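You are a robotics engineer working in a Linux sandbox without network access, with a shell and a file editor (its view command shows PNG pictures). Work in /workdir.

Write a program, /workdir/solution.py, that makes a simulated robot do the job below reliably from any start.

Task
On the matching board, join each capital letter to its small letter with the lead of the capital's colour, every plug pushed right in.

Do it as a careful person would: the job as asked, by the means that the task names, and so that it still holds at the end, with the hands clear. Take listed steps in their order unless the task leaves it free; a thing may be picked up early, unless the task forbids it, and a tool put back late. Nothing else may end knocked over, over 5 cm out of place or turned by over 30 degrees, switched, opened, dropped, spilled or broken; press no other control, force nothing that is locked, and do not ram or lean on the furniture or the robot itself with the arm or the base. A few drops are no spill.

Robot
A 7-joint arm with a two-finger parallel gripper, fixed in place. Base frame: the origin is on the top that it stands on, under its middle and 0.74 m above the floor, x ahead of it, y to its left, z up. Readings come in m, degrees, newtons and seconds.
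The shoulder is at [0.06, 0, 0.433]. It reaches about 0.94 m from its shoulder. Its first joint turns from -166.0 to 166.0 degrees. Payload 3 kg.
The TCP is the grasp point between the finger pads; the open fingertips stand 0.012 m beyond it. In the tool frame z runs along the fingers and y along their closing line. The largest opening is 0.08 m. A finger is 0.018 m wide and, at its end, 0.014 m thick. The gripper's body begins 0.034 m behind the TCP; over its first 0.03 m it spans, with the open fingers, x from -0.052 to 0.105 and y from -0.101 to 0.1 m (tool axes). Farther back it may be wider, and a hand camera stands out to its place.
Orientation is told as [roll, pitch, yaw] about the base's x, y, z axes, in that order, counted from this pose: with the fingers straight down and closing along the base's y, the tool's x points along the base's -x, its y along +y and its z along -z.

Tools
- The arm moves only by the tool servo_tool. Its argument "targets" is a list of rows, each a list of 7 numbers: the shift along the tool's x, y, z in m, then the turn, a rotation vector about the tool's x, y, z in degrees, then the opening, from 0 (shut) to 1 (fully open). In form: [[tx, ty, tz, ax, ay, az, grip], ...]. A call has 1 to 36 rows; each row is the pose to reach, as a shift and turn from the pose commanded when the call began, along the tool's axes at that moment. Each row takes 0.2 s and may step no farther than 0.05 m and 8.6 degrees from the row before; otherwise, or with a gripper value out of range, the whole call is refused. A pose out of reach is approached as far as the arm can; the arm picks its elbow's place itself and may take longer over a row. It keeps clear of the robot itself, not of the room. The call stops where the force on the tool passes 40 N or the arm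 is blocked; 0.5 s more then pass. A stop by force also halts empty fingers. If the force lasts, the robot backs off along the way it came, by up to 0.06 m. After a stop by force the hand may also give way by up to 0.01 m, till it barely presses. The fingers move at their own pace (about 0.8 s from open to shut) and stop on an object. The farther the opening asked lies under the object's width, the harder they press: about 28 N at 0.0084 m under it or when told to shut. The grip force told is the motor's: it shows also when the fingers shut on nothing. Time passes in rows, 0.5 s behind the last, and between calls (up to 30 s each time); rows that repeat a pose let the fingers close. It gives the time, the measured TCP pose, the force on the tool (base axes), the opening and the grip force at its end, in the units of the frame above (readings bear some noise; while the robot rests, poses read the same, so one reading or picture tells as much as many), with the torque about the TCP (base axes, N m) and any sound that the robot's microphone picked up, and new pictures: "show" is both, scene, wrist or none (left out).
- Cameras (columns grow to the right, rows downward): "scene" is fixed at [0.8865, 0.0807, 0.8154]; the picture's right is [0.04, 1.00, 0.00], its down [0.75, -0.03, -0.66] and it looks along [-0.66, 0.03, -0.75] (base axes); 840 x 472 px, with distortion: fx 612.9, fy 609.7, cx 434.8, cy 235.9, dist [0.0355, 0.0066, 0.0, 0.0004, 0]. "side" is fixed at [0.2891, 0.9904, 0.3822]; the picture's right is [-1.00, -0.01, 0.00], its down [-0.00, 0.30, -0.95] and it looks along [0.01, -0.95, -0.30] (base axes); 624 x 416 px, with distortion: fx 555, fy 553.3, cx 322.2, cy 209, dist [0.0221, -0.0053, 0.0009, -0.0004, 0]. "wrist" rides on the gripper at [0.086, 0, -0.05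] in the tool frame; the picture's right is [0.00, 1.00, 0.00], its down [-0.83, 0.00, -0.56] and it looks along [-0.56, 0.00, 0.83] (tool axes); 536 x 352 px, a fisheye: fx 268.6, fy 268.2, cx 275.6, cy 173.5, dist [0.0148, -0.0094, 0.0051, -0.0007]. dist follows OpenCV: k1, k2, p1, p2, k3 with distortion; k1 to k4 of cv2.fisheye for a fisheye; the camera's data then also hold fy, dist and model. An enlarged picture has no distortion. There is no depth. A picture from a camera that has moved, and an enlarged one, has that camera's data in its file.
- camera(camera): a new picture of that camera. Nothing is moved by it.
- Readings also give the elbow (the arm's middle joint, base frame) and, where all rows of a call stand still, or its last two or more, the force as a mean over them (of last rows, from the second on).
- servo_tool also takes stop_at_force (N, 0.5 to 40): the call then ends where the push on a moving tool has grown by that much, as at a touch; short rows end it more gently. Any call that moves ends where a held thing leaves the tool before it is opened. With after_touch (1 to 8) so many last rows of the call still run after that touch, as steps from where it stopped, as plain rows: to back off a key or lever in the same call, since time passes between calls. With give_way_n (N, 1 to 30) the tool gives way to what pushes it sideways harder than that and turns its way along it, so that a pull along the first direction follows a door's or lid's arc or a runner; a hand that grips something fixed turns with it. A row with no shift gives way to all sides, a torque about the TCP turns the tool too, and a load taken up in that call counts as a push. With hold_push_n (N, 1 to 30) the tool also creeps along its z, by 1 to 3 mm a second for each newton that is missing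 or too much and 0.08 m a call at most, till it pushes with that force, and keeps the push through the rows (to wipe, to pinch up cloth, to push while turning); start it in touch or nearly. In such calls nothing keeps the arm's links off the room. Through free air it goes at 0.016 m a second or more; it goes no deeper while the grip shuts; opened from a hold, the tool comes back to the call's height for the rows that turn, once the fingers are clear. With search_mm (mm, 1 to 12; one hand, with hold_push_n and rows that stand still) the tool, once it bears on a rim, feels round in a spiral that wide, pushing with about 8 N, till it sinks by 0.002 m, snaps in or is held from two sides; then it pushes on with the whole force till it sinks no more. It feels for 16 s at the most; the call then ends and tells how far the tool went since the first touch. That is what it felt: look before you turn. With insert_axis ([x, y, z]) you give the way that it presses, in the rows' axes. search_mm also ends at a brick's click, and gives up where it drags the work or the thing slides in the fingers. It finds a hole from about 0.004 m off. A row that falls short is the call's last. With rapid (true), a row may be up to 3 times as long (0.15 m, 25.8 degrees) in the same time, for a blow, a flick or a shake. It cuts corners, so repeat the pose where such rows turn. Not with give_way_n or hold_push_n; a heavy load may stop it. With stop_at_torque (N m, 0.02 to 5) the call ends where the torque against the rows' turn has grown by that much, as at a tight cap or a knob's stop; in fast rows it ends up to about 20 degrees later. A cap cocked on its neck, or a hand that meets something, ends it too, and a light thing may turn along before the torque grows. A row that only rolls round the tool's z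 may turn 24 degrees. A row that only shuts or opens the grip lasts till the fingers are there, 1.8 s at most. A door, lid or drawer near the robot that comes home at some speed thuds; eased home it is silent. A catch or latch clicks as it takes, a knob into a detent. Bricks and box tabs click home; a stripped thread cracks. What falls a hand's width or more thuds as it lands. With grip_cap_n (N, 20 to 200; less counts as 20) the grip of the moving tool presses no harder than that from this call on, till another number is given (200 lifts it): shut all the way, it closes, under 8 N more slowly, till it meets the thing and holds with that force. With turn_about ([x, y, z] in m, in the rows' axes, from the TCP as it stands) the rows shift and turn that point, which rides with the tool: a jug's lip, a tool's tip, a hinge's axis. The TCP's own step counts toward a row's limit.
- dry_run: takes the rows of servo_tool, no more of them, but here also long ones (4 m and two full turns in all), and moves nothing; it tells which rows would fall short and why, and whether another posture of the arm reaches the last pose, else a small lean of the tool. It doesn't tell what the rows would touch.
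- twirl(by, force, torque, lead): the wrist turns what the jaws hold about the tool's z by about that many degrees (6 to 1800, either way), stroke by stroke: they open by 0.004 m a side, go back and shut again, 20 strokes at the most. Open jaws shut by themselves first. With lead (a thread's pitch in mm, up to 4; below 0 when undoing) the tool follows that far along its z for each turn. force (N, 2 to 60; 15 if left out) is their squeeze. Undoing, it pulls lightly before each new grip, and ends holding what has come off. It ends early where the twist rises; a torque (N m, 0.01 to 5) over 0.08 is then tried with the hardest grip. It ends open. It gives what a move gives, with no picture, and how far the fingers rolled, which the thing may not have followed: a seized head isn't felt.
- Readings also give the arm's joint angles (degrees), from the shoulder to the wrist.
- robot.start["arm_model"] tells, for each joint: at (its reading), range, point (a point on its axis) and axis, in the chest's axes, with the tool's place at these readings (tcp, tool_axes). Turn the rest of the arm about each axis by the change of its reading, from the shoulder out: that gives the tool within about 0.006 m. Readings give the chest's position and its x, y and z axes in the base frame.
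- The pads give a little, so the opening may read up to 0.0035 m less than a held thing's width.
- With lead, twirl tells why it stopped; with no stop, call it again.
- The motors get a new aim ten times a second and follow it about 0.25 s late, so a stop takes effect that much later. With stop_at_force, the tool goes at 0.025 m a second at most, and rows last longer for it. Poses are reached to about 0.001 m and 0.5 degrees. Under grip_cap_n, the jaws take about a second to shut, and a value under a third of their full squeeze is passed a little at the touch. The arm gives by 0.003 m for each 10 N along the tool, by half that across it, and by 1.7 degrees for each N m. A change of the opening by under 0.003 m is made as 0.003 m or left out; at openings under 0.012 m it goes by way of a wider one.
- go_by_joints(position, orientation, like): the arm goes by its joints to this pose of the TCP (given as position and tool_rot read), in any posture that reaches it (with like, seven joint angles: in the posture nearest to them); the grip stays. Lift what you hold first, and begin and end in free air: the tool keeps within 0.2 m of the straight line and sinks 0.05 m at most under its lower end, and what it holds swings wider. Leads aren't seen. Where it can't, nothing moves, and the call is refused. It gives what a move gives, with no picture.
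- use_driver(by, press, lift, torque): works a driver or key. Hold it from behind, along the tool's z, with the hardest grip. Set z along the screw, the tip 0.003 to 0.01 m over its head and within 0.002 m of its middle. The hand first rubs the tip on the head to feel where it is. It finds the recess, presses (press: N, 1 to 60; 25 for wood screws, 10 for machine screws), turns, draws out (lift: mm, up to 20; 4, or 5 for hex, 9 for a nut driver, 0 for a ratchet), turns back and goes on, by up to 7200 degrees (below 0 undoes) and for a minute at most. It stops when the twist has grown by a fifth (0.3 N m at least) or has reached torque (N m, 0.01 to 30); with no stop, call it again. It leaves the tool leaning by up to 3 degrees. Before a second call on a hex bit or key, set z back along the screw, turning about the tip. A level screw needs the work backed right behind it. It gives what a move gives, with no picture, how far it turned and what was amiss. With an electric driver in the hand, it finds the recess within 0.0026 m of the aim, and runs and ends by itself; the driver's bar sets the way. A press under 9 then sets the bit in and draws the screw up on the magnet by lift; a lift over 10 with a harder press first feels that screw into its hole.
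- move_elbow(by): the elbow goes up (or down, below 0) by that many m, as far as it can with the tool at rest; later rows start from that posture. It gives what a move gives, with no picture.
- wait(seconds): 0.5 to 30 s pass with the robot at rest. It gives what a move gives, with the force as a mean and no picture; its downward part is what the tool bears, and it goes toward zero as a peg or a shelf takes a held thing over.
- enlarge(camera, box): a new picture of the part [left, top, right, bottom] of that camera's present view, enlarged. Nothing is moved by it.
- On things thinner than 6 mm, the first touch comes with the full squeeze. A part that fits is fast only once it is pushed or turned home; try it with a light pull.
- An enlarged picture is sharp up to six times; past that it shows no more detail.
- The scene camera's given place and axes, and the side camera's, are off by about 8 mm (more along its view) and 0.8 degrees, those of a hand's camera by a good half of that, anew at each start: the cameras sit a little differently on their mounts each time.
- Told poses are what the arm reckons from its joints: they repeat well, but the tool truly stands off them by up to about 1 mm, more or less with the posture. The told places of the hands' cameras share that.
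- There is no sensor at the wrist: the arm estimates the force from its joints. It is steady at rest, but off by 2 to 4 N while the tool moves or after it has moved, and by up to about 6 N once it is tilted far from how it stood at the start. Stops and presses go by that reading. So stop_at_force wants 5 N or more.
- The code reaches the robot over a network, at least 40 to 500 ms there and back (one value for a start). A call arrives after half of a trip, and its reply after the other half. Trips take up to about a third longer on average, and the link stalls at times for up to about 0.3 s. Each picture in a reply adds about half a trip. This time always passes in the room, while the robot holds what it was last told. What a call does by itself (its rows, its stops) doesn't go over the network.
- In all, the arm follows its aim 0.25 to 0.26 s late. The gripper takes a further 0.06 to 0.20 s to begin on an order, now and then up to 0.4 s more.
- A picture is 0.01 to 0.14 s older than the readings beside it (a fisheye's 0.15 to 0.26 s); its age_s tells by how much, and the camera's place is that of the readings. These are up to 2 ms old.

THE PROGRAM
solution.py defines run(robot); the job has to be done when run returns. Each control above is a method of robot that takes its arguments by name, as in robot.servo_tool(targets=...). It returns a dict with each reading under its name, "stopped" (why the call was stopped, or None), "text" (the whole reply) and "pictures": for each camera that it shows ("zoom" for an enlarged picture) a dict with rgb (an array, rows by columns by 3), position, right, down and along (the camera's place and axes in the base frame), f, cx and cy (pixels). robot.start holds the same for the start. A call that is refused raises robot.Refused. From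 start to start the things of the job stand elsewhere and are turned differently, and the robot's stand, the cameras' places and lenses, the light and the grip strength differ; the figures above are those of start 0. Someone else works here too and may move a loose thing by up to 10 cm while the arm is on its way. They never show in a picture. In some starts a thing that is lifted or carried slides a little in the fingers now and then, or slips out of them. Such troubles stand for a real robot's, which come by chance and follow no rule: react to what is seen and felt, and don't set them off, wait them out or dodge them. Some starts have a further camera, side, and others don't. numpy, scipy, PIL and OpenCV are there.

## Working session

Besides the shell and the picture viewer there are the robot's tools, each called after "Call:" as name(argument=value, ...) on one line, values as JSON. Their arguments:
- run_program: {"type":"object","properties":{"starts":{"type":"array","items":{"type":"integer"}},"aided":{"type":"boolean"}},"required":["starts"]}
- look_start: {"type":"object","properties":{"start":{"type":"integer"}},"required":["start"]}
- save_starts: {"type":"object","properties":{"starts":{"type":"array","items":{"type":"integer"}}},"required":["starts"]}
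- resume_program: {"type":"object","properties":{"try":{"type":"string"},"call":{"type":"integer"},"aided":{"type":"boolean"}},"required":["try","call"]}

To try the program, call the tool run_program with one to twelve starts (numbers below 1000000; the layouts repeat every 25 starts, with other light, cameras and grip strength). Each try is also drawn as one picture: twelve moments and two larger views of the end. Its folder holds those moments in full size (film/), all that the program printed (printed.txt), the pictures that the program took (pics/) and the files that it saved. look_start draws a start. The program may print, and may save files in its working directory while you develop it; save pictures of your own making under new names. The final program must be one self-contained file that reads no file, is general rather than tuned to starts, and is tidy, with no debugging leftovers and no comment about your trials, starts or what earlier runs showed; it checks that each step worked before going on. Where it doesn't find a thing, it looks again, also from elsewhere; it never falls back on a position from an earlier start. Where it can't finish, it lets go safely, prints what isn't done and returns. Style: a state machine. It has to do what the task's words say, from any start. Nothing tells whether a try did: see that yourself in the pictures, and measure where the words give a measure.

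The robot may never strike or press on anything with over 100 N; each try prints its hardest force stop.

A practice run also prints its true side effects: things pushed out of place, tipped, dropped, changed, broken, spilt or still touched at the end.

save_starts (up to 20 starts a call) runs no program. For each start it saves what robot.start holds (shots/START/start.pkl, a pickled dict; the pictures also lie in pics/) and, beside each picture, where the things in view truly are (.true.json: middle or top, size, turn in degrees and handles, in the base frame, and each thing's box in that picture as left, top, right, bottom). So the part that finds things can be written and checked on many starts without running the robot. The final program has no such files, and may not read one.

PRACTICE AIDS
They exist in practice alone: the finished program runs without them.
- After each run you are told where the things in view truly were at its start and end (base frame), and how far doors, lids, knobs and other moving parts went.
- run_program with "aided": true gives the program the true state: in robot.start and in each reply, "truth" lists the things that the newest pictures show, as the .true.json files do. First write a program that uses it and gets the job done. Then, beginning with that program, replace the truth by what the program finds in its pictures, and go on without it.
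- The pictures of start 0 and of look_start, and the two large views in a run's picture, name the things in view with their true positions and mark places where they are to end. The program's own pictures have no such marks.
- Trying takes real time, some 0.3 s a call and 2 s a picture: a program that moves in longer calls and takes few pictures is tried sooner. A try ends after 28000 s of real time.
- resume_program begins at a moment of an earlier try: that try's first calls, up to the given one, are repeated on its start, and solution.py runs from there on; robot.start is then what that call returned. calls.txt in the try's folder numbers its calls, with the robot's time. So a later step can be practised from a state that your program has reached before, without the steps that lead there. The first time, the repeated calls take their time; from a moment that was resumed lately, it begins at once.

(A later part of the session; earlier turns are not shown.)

View /workdir/v/m0.jpg

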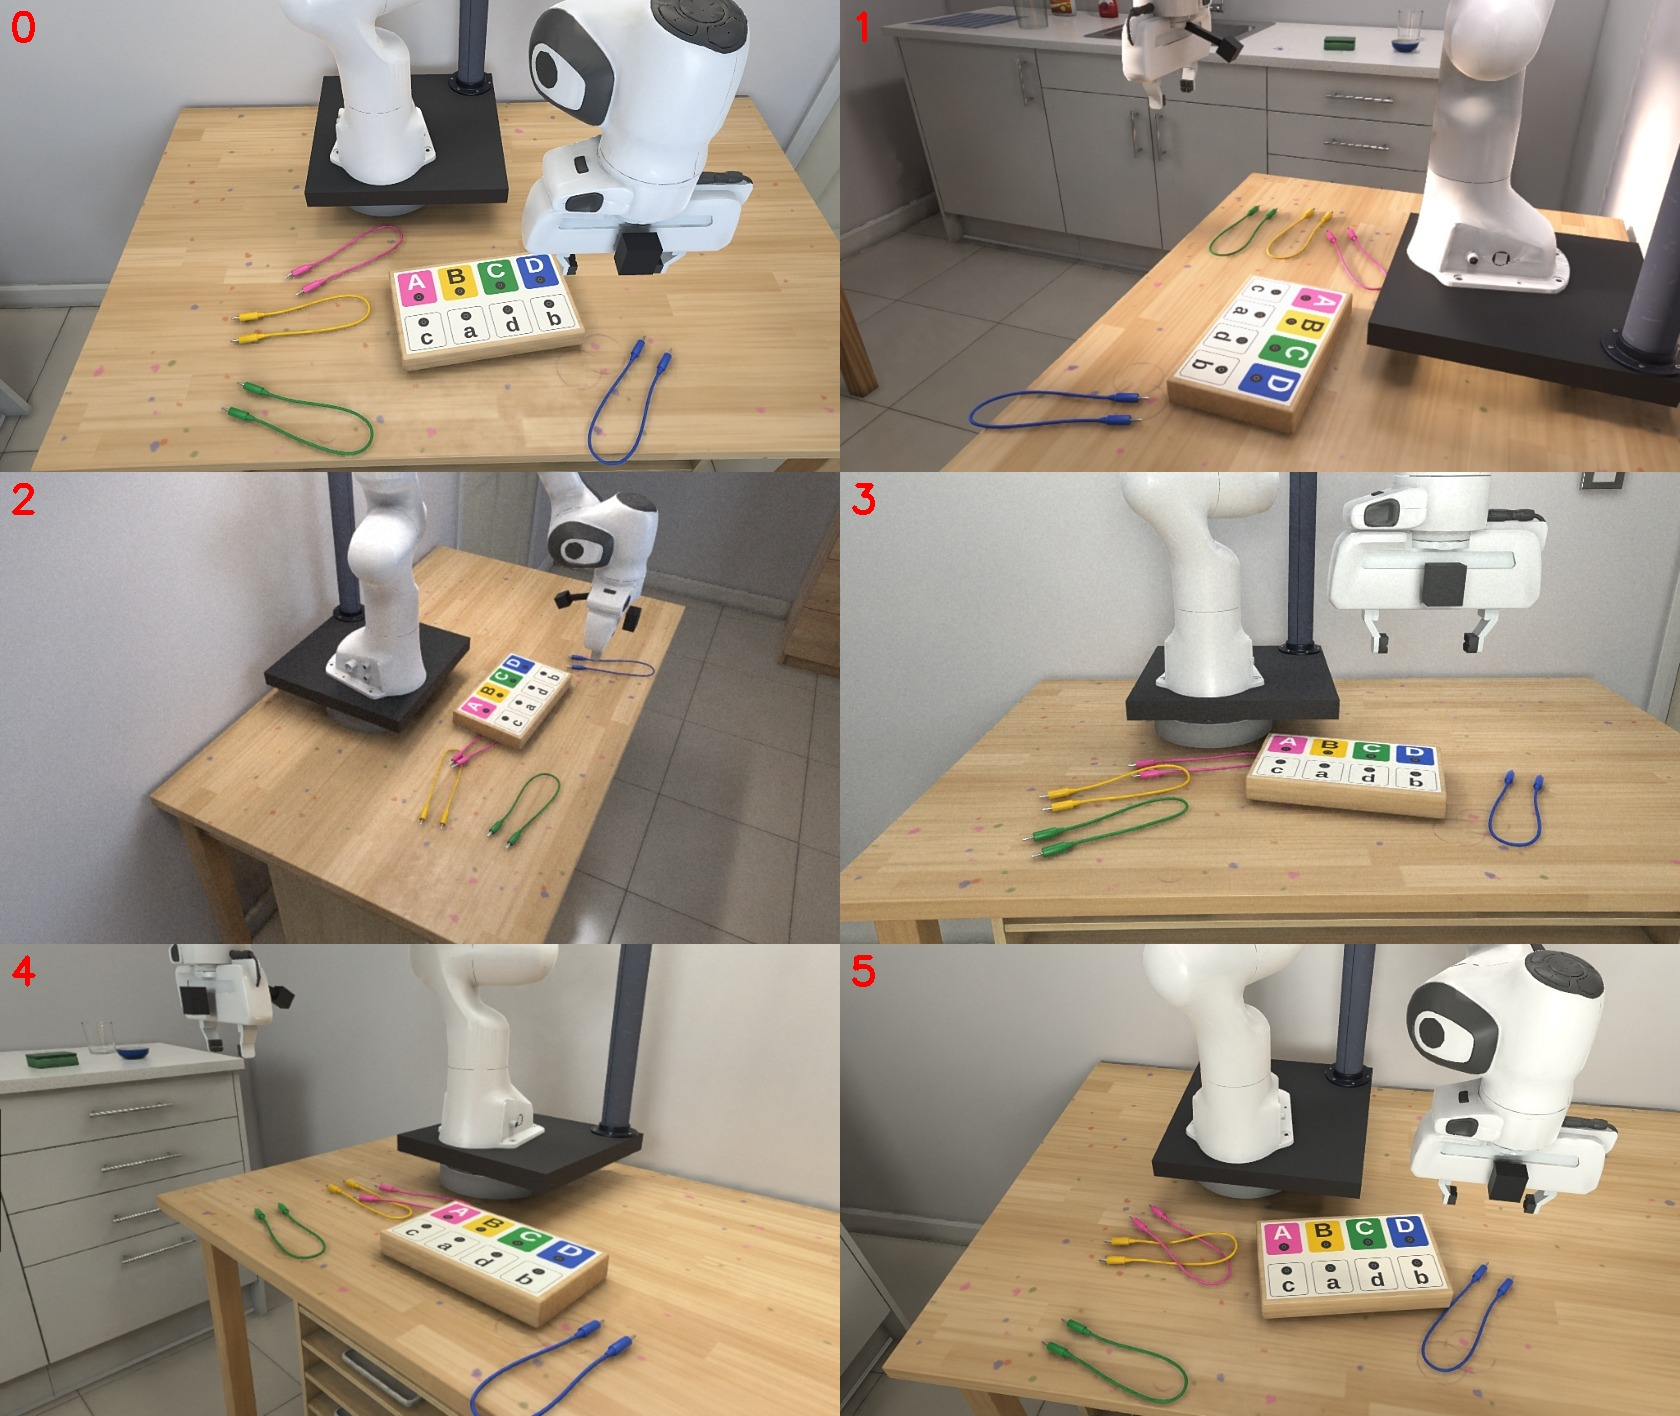

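View /workdir/v/m1.jpg

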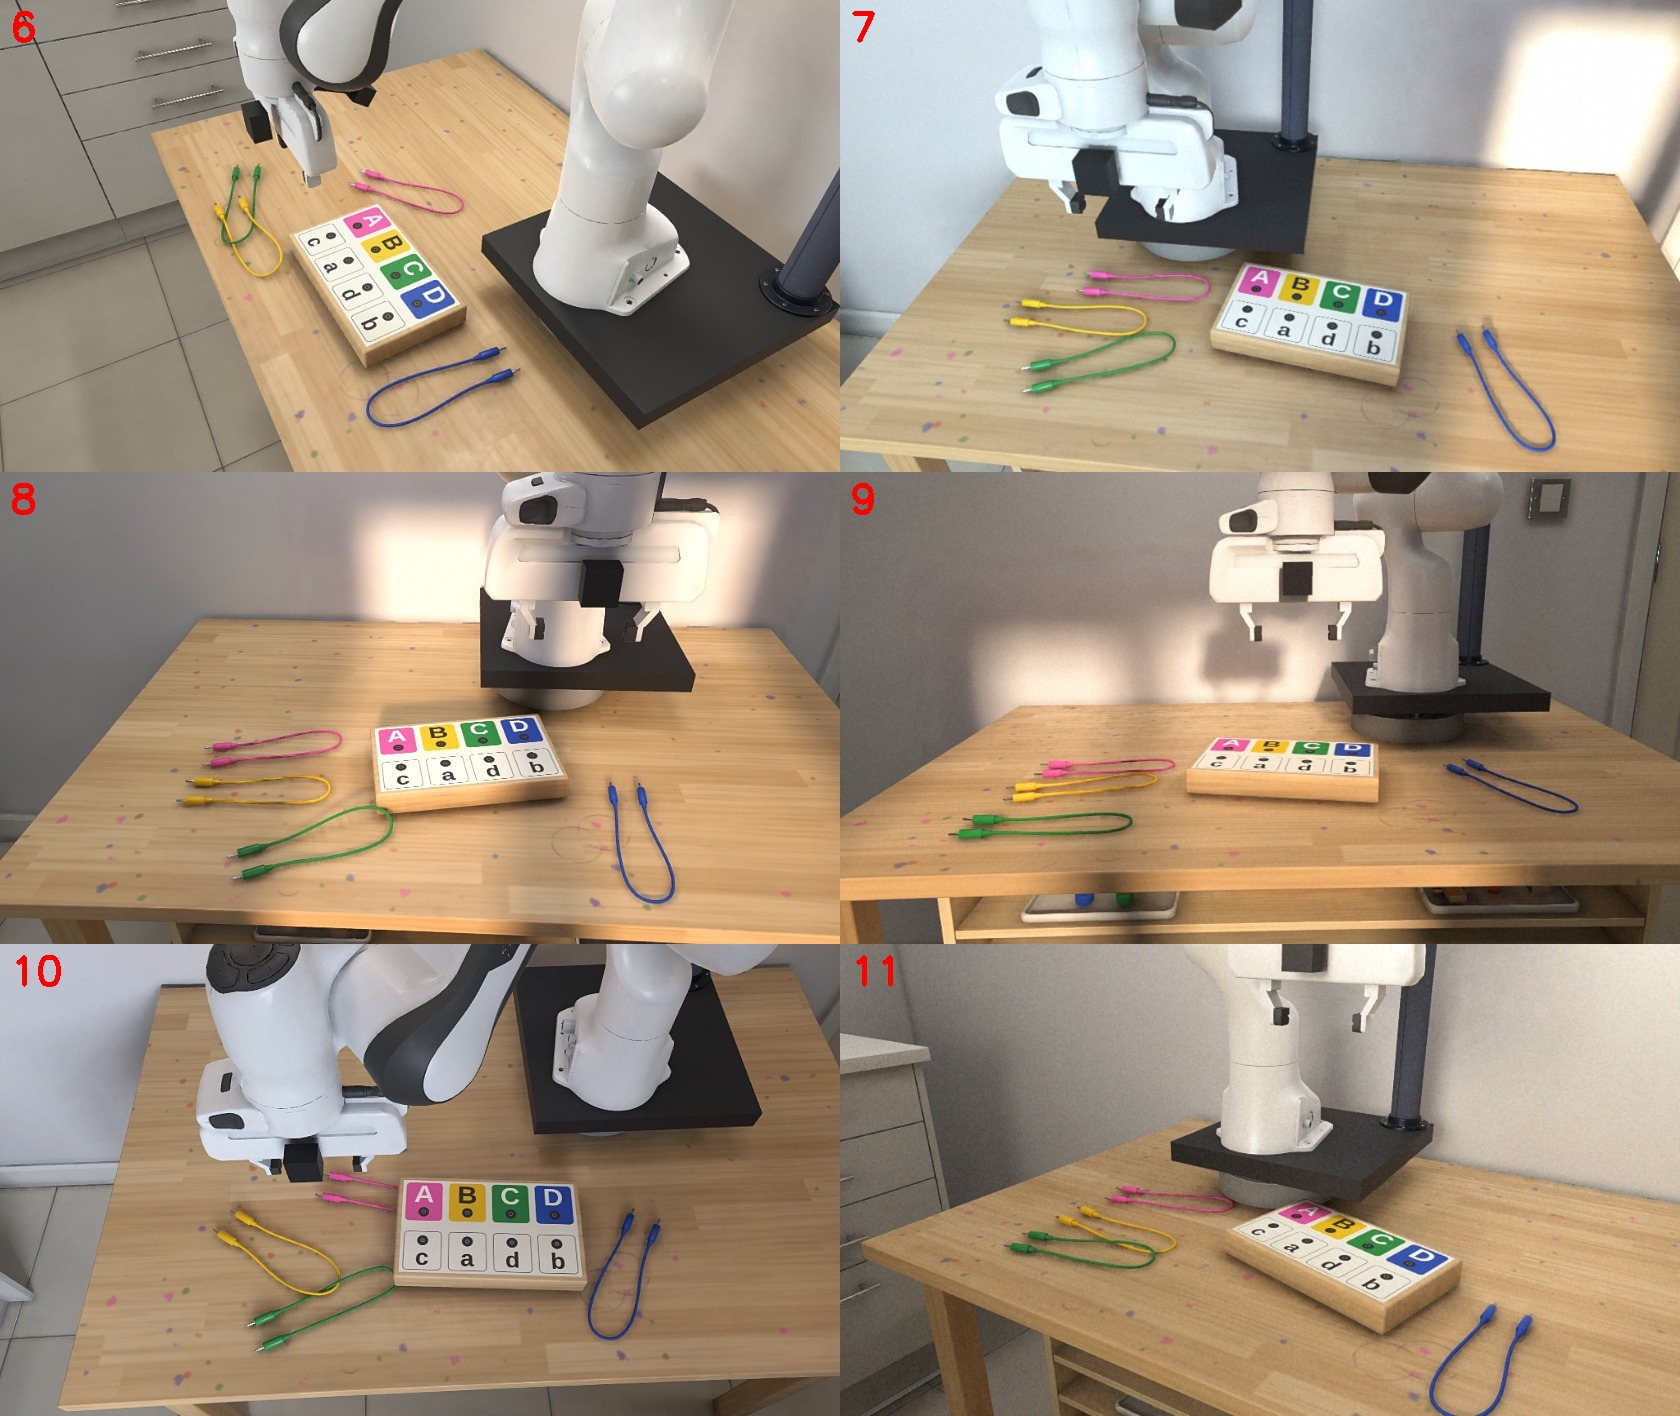

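View /workdir/v/m2.jpg

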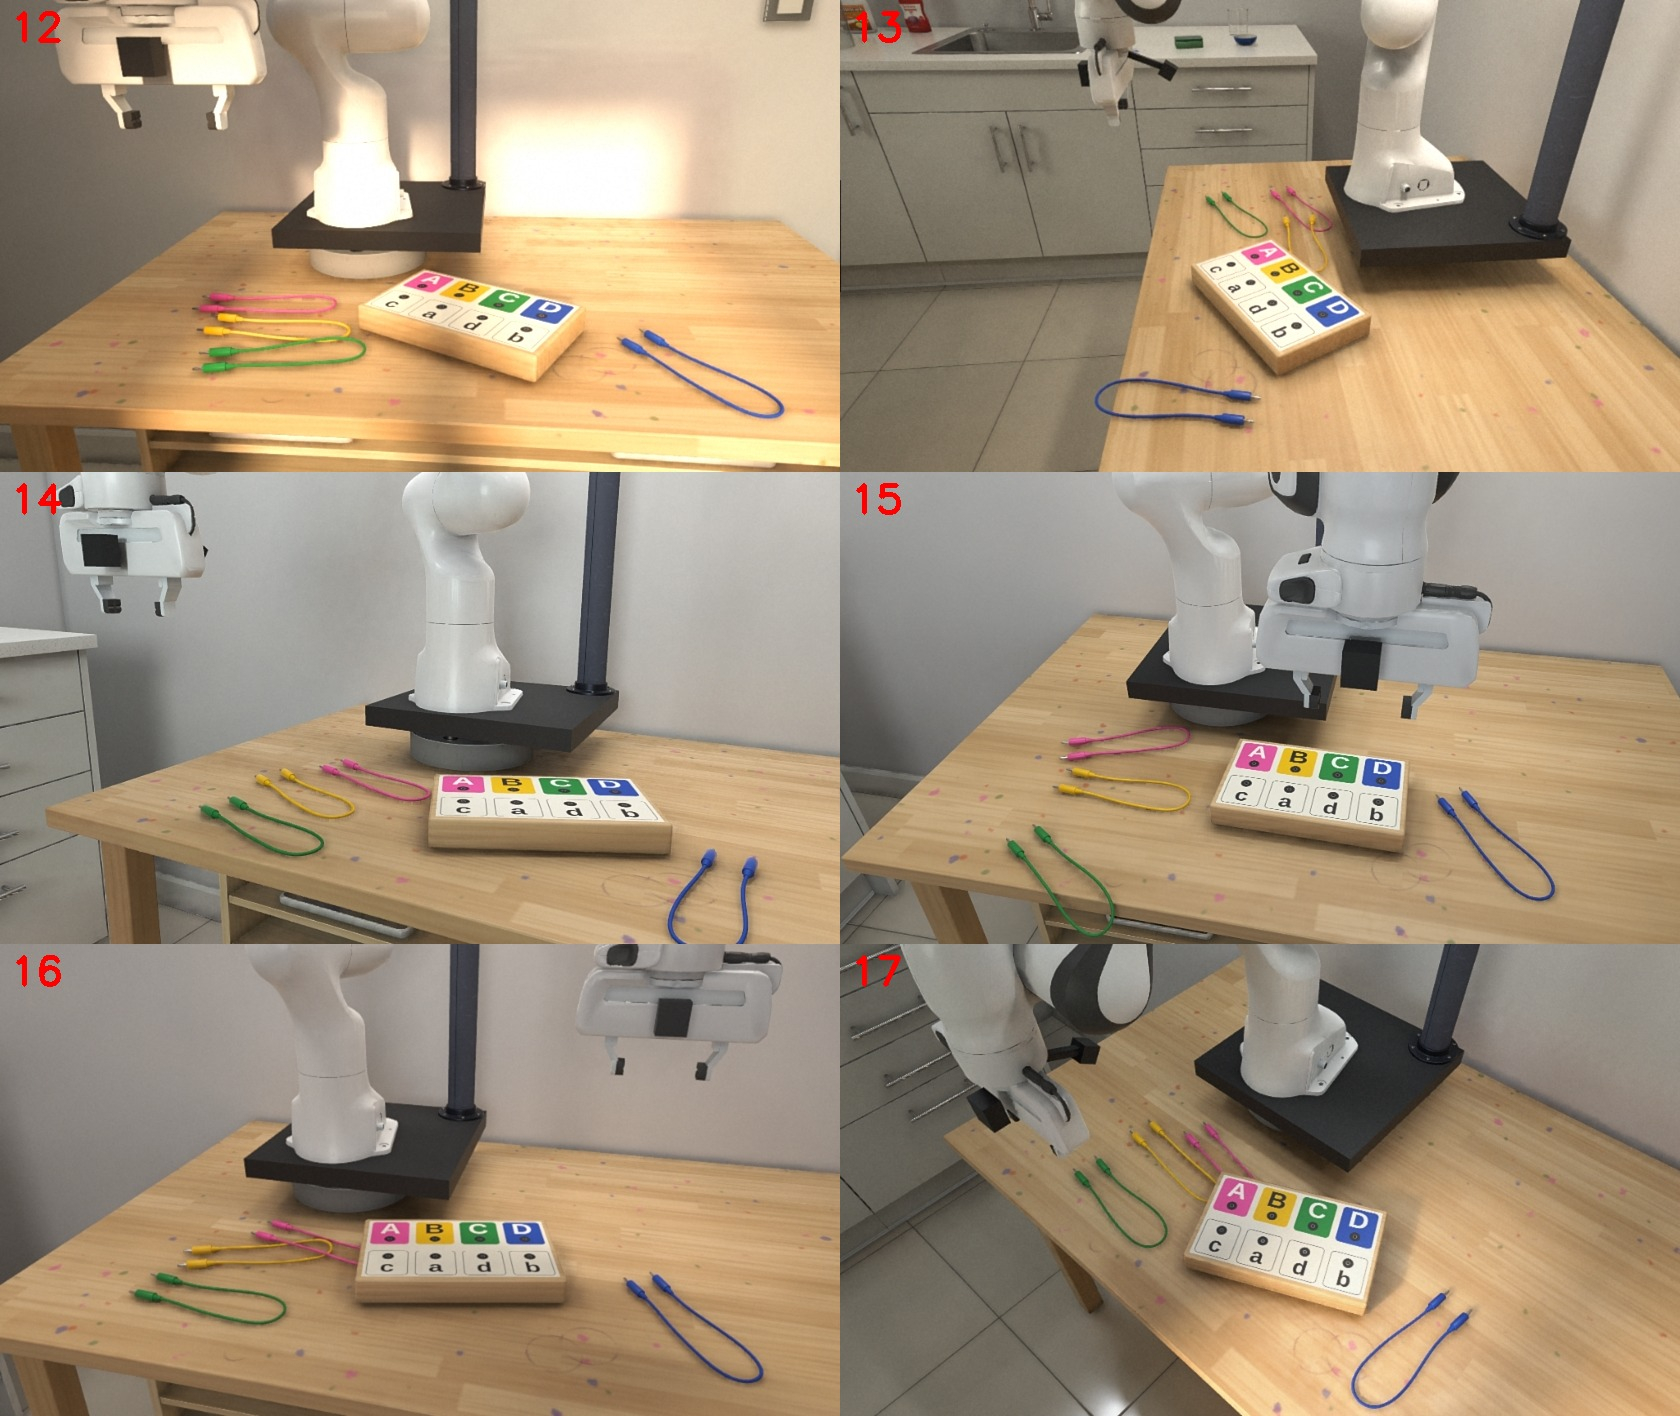

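View /workdir/v/m3.jpg

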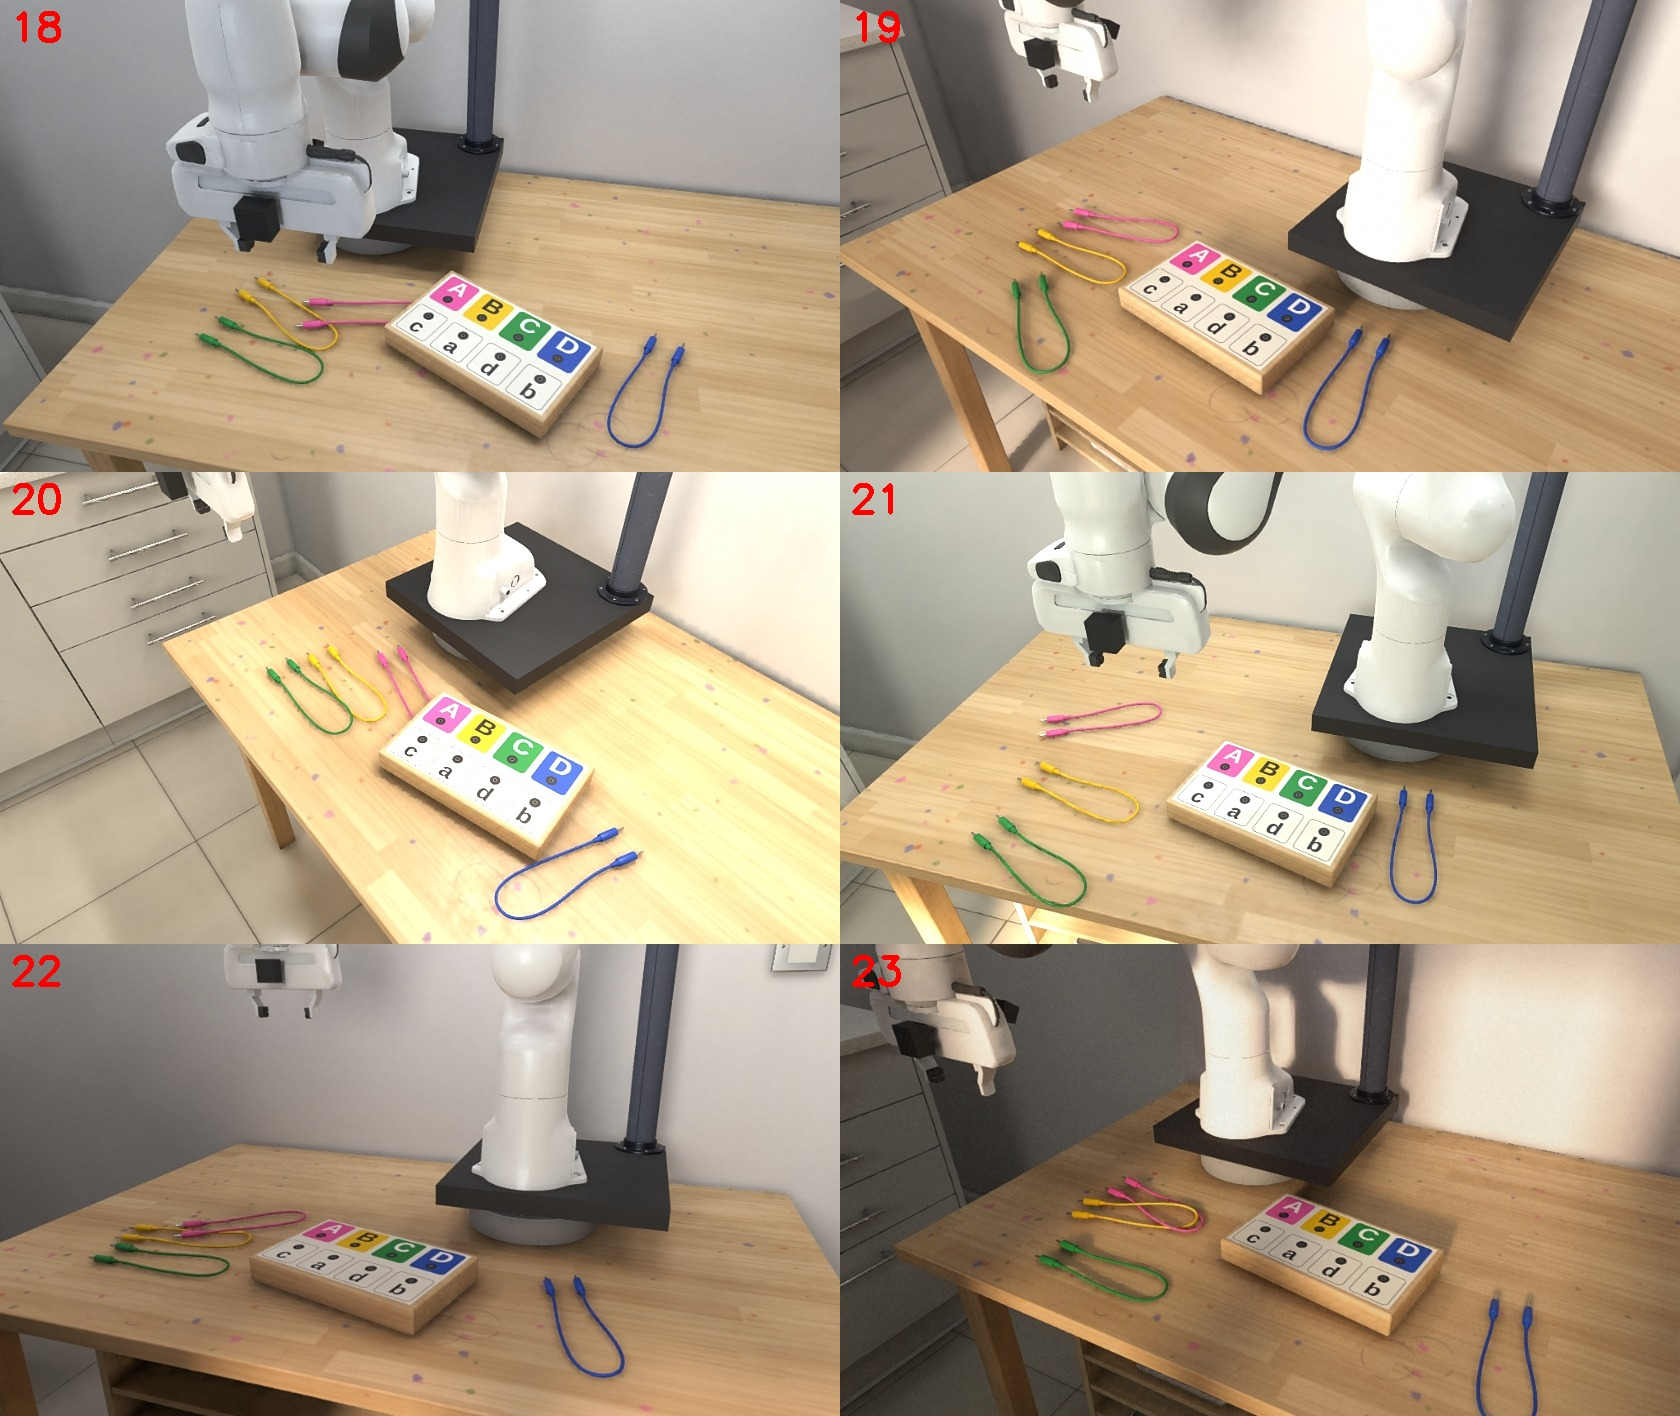

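```bash
cd /workdir; mkdir -p dev; cat > dev/base.py <<'EOF'
import numpy as np, cv2, pickle, time
from scipy.spatial.transform import Rotation as Rot
R0=np.diag([-1.,1.,-1.])
def unit(v):
    v=np.asarray(v,float); return v/np.linalg.norm(v)
def pose_of(r):
    return np.array(r['position'],float), Rot.from_euler('xyz',r['tool_rot'],degrees=True).as_matrix()@R0
def rpy(R): return Rot.from_matrix(R@R0).as_euler('xyz',degrees=True)
def frame(z,x):
    z=unit(z); x=np.asarray(x,float); x=unit(x-z*(x@z)); return np.column_stack([x,np.cross(z,x),z])
class Arm:
    def __init__(s,robot):
        s.robot=robot; s.r=robot.start; s.p,s.R=pose_of(s.r); s.grip=min(1,s.r['finger_gap']/0.08)
    def take(s,r):
        s.r=r; return r
    def move(s,p=None,R=None,grip=None,step=0.04,astep=7.5,hold=0,**kw):
        p=s.p if p is None else np.asarray(p,float); R=s.R if R is None else R
        if grip is not None: s.grip=grip
        rv=Rot.from_matrix(s.R.T@R).as_rotvec(degrees=True); d=s.R.T@(p-s.p)
        n=int(max(1,np.ceil(np.linalg.norm(d)/step),np.ceil(np.linalg.norm(rv)/astep)))
        if n+hold>36:
            s.move(s.p+(p-s.p)/2,s.R@Rot.from_rotvec(rv/2,degrees=True).as_matrix(),step=step,astep=astep,**kw)
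            return s.move(p,R,step=step,astep=astep,hold=hold,**kw)
        rows=[[*map(float,d*k/n),*map(float,rv*k/n),float(s.grip)] for k in list(range(1,n+1))+[n]*hold]
        r=s.take(s.robot.servo_tool(targets=rows,**kw))
        mp,mR=pose_of(r)
        if r['stopped'] or np.linalg.norm(mp-p)>0.004 or 'hold_push_n' in kw: s.p,s.R=mp,mR
        else: s.p,s.R=p,R
        return r
    def joints(s,p,R,like=None):
        kw={} if like is None else dict(like=[float(v) for v in like])
        r=s.take(s.robot.go_by_joints(position=[float(v) for v in p],orientation=[float(v) for v in rpy(R)],**kw))
        s.p,s.R=pose_of(r); return r
def project(c,P):
    P=np.atleast_2d(P)-c['position']; x=P@c['right']; y=P@c['down']; z=P@c['along']
    d=c.get('dist'); fy=c.get('fy',c['f'])
    if c.get('model')=='fisheye':
        r=np.hypot(x,y)+1e-12; t=np.arctan2(r,z); t2=t*t
        k=t*(1+t2*(d[0]+t2*(d[1]+t2*(d[2]+t2*d[3]))))/r; u,v=x*k,y*k
    else:
        u,v=x/z,y/z
        if d is not None:
            r2=u*u+v*v; k=1+r2*(d[0]+r2*(d[1]+r2*d[4]))
            u,v=u*k+2*d[2]*u*v+d[3]*(r2+2*u*u), v*k+d[2]*(r2+2*v*v)+2*d[3]*u*v
    return np.column_stack([c['cx']+c['f']*u,c['cy']+fy*v])
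def zoom_at(robot,name,c,P,half):
    u,v=project(c,P)[0]; h,w=c['rgb'].shape[:2]
    hh=half*h/w
    u=np.clip(u,half,w-half); v=np.clip(v,hh,h-hh)
    return robot.enlarge(camera=name,box=[int(u-half),int(v-hh),int(u+half),int(v+hh)])
EOF
cat > dev/e1.py <<'EOF'
def run(robot):
    import os
    print(os.getcwd(), os.listdir('.'))
    a=Arm(robot); P=robot.start['pictures']
    print(robot.start.get('truth'))
    t=time.time()
    r=a.move([0.35,0.42,0.2],R0,grip=0.15,show='both'); print(r['text'],time.time()-t)
    r=zoom_at(robot,'side',P['side'],a.p+[-0.02,0,0.06],130); print(r['text'],{k:(v if k!='rgb' else v.shape) for k,v in r['pictures']['zoom'].items()},time.time()-t)
    r=zoom_at(robot,'side',P['side'],a.p+[0,0,0.01],52)
    r=a.move([0.35,0.42,0.2],frame([0,0,-1],[0,-1,0]),grip=0.3)
    r=zoom_at(robot,'side',P['side'],a.p+[0,0,0.05],130)
    r=zoom_at(robot,'side',P['side'],a.p+[0,0,0.01],52)
    r=a.move([0.43,0.41,0.05],R0,grip=1,show='wrist'); print(r['text'],time.time()-t)
    r=zoom_at(robot,'wrist',r['pictures']['wrist'],[0.416,0.412,0.006],80); print(r['text'],{k:(v if k!='rgb' else v.shape) for k,v in r['pictures']['zoom'].items()})
    a.move([0.43,0.41,0.15])
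    r=a.move([0.50,0.162,0.22],frame([-0.56,0,-0.83],[-1,0,0]),show='wrist'); print(r['text'])
    r=zoom_at(robot,'wrist',r['pictures']['wrist'],[0.332,0.162,0.04],180)
    r=a.move([0.44,0.162,0.09],show='wrist'); print(r['text'])
    r=zoom_at(robot,'wrist',r['pictures']['wrist'],[0.332,0.19,0.04],90)
    print(time.time()-t)
EOF
cat dev/base.py dev/e1.py > solution.py
```

```text
(no output)
```

Call:
run_program(starts=[0], aided=true)

```text
start 0: the program ran to its end; ended at 13 s after 13 calls; force stops 0; side effects: none; picture: runs/003_start0/film.png
truly, at the start (base frame, m): pink lead middle [0.193, -0.039, 0.004]; pink plug middle [0.275, -0.122, 0.006], turned 33.0 degrees; pink plug middle [0.24, -0.144, 0.007], turned 30.0 degrees; yellow lead middle [0.33, -0.099, 0.004]; yellow plug middle [0.372, -0.208, 0.006], turned 9.0 degrees; yellow plug middle [0.331, -0.214, 0.007], turned 7.0 degrees; green lead middle [0.514, -0.084, 0.004]; green plug middle [0.496, -0.199, 0.006], turned -21.0 degrees; green plug middle [0.457, -0.184, 0.007], turned -23.0 degrees; blue lead middle [0.51, 0.348, 0.004]; blue plug middle [0.404, 0.396, 0.006], turned -126.0 degrees; blue plug middle [0.428, 0.429, 0.007], turned -128.0 degrees; matching board middle [0.332, 0.162, 0.02], turned 98.0 degrees
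truly, at the end (base frame, m): pink lead middle [0.193, -0.039, 0.004]; pink plug middle [0.275, -0.122, 0.006], turned 33.0 degrees; pink plug middle [0.24, -0.144, 0.007], turned 30.0 degrees; yellow lead middle [0.33, -0.099, 0.004]; yellow plug middle [0.372, -0.208, 0.006], turned 9.0 degrees; yellow plug middle [0.331, -0.214, 0.007], turned 7.0 degrees; green lead middle [0.514, -0.084, 0.004]; green plug middle [0.496, -0.199, 0.006], turned -21.0 degrees; green plug middle [0.457, -0.184, 0.007], turned -23.0 degrees; blue lead middle [0.51, 0.348, 0.004]; blue plug middle [0.404, 0.396, 0.006], turned -126.0 degrees; blue plug middle [0.428, 0.429, 0.007], turned -128.0 degrees; matching board middle [0.332, 0.162, 0.02], turned 98.0 degrees
'centre': [0.332, 0.162, 0.02], 'size': [0.28, 0.17, 0.04], 'yaw': 98.0, 'tilt': 0, 'foot_top_z': [0.0, 0.04]}]
clock: 1.8
position: [0.3496, 0.4203, 0.1995]
tool_rot: [-0.1, 0.0, -0.1]
wrist_force: [-0.3, -0.9, -0.5]
ft_torque: [0.13, -0.05, 0.04]
finger_gap: 0.0124
finger_force: 0.1
joint angles: [46.2, 17.6, 8.6, 135.2, -5.9, 27.6, 59.7]
elbow: [0.1709, 0.134, 0.7101]
joints allow a turn about the tool's z of: [100.0, -300.0]
chest position: [0.0002, -0.0001, 0.4329]
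chest axes: [[1.0, 0.0, 0.0], [0.0, 1.0, 0.0], [0.0, 0.0, 1.0]] 2.154417037963867
2.37 times; it has an f, cx and cy of its own {'position': array([0.2891, 0.9904, 0.3822]), 'right': array([-1.    , -0.0093,  0.    ]), 'down': array([-0.0028,  0.2991, -0.9542]), 'along': array([ 0.0089, -0.9542, -0.2991]), 'f': 1317.3, 'cx': 392.7, 'cy': 330.5, 'age_s': 0.036, 'rgb': (414, 624, 3)} 2.7150607109069824
clock: 8.2
position: [0.4305, 0.4106, 0.0499]
tool_rot: [-0.1, -0.1, -0.2]
wrist_force: [-0.9, -0.2, -1.2]
ft_torque: [0.07, -0.17, 0.13]
finger_gap: 0.0798
finger_force: 0.1
joint angles: [47.5, 44.0, 0.3, 119.8, -1.2, 16.2, 49.0]
elbow: [0.2482, 0.2061, 0.603]
joints allow a turn about the tool's z of: [110.0, -300.0]
chest position: [0.0002, -0.0001, 0.4329]
chest axes: [[1.0, 0.0, 0.0], [0.0, 1.0, 0.0], [0.0, 0.0, 1.0]] 7.743002414703369
3.19 times; it has an f, cx and cy of its own {'position': array([0.3441, 0.4097, 0.1   ]), 'right': array([ 7.0e-04,  1.0e+00, -3.1e-03]), 'down': array([0.8269, 0.0012, 0.5625]), 'along': array([ 0.5625, -0.0029, -0.8268]), 'f': 856.0, 'cx': 248.5, 'cy': 219.6, 'age_s': 0.192, 'rgb': (536, 536, 3)}
clock: 11.5
position: [0.4995, 0.1623, 0.2197]
tool_rot: [0.2, 33.9, 0.3]
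wrist_force: [-1.2, -0.1, -2.8]
ft_torque: [0.08, 0.01, 0.03]
finger_gap: 0.0798
finger_force: 0.0
joint angles: [16.0, 23.5, 0.8, 118.1, 9.5, 71.4, 10.9]
elbow: [0.254, 0.0569, 0.69]
joints allow a turn about the tool's z of: [140.0, -270.0]
chest position: [0.0002, -0.0001, 0.4329]
chest axes: [[1.0, -0.0001, 0.0], [0.0001, 1.0, 0.0], [0.0, 0.0, 1.0]]
clock: 13.0
position: [0.4401, 0.1627, 0.0901]
tool_rot: [0.0, 33.9, 0.2]
wrist_force: [0.2, -1.1, -1.8]
ft_torque: [0.08, 0.12, 0.01]
finger_gap: 0.0798
finger_force: 0.0
joint angles: [18.4, 34.4, 1.1, 126.7, 12.7, 52.0, 8.5]
elbow: [0.294, 0.0789, 0.6471]
joints allow a turn about the tool's z of: [140.0, -260.0]
chest position: [0.0002, -0.0001, 0.4329]
chest axes: [[1.0, 0.0, 0.0], [0.0, 1.0, 0.0], [0.0, 0.0, 1.0]]
13.014567136764526
```

```bash
cd /workdir; ls -R runs/003_start0; head -c 600 runs/003_start0/printed.txt; echo; cat runs/003_start0/calls.txt | cut -c1-200
```

```text
runs/003_start0:
calls.txt
film
film.png
pics
printed.txt
solution.py

runs/003_start0/film:
00_0s.png
01_0s.png
02_2s.png
03_2s.png
04_2s.png
05_2s.png
06_8s.png
07_8s.png
08_8s.png
09_8s.png
10_13s.png
11_13s.png

runs/003_start0/pics:
000_scene.json
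000_scene.png
000_side.json
000_side.png
000_wrist.json
000_wrist.png
001_scene.json
001_scene.png
001_wrist.json
001_wrist.png
002_zoom.json
002_zoom.png
003_zoom.json
003_zoom.png
005_zoom.json
005_zoom.png
006_zoom.json
006_zoom.png
007_wrist.json
007_wrist.png
009_zoom.json
009_zoom.png
011_wrist.json
011_wrist.png
012_zoom.json
012_zoom.png
013_wrist.json
013_wrist.png
014_zoom.json
014_zoom.png
/workdir/runs/003_start0 ['.link', 'solution.py', 'printed.txt', 'pics']
[{'name': 'pink lead', 'centre': [0.193, -0.039, 0.004], 'corners': [[0.262, -0.102, 0.006], [0.168, 0.03, 0.002], [0.138, 0.008, 0.002], [0.227, -0.124, 0.005]], 'top_z': 0.006}, {'name': 'pink plug', 'centre': [0.275, -0.122, 0.006], 'size': [0.012, 0.012, 0.052], 'yaw': 33.0, 'tilt': 90, 'foot_top_z': [-0.003, 0.014]}, {'name': 'pink plug', 'centre': [0.24, -0.144, 0.007], 'size': [0.012, 0.012, 0.052], 'yaw': 30.0, 'tilt': 93, 'foot_top_z': [-0.003, 0.016]}, {'name': 'yellow lead', 'centre': [0.33, -0.099, 0.004], 'co
1 1.8 s servo_tool
2 1.9 s enlarge
3 2.0 s enlarge
4 5.0 s servo_tool
5 5.1 s enlarge
6 5.2 s enlarge
7 8.2 s servo_tool
8 8.3 s enlarge
9 9.5 s servo_tool
10 11.5 s servo_tool
11 11.6 s enlarge
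12 13.0 s servo_tool
13 13.1 s enlarge
```

```bash
cd /workdir; cat > dev/mont.py <<'EOF'
import sys,cv2,numpy as np
# usage: mont.py out cols height files...
out,cols,h=sys.argv[1],int(sys.argv[2]),int(sys.argv[3])
ims=[]
for f in sys.argv[4:]:
    im=cv2.imread(f); s=h/im.shape[0]; im=cv2.resize(im,None,fx=s,fy=s,interpolation=cv2.INTER_AREA if s<1 else cv2.INTER_CUBIC)[:h]
    cv2.putText(im,f.split('/')[-1][:-4],(4,14),0,0.45,(0,0,255),1); ims.append(im)
rows=[np.hstack(ims[i:i+cols]) for i in range(0,len(ims),cols)]
W=max(r.shape[1] for r in rows)
cv2.imwrite(out,np.vstack([np.pad(r,((0,0),(0,W-r.shape[1]),(0,0))) for r in rows]),[1,90])
EOF
cd runs/003_start0/pics; python3 ../../../dev/mont.py /workdir/v/a.jpg 2 480 002_zoom.png 003_zoom.png 005_zoom.png 006_zoom.png;  python3 ../../../dev/mont.py /workdir/v/b.jpg 3 480 007_wrist.png 009_zoom.png  012_zoom.png 011_wrist.png 013_wrist.png 014_zoom.png; cat 002_zoom.json
```

```text
{"position": [0.2891, 0.9904, 0.3822], "right": [-1.0, -0.0093, 0.0], "down": [-0.0028, 0.2991, -0.9542], "along": [0.0089, -0.9542, -0.2991], "f": 1317.3, "cx": 392.7, "cy": 330.5, "age_s": 0.036}
```

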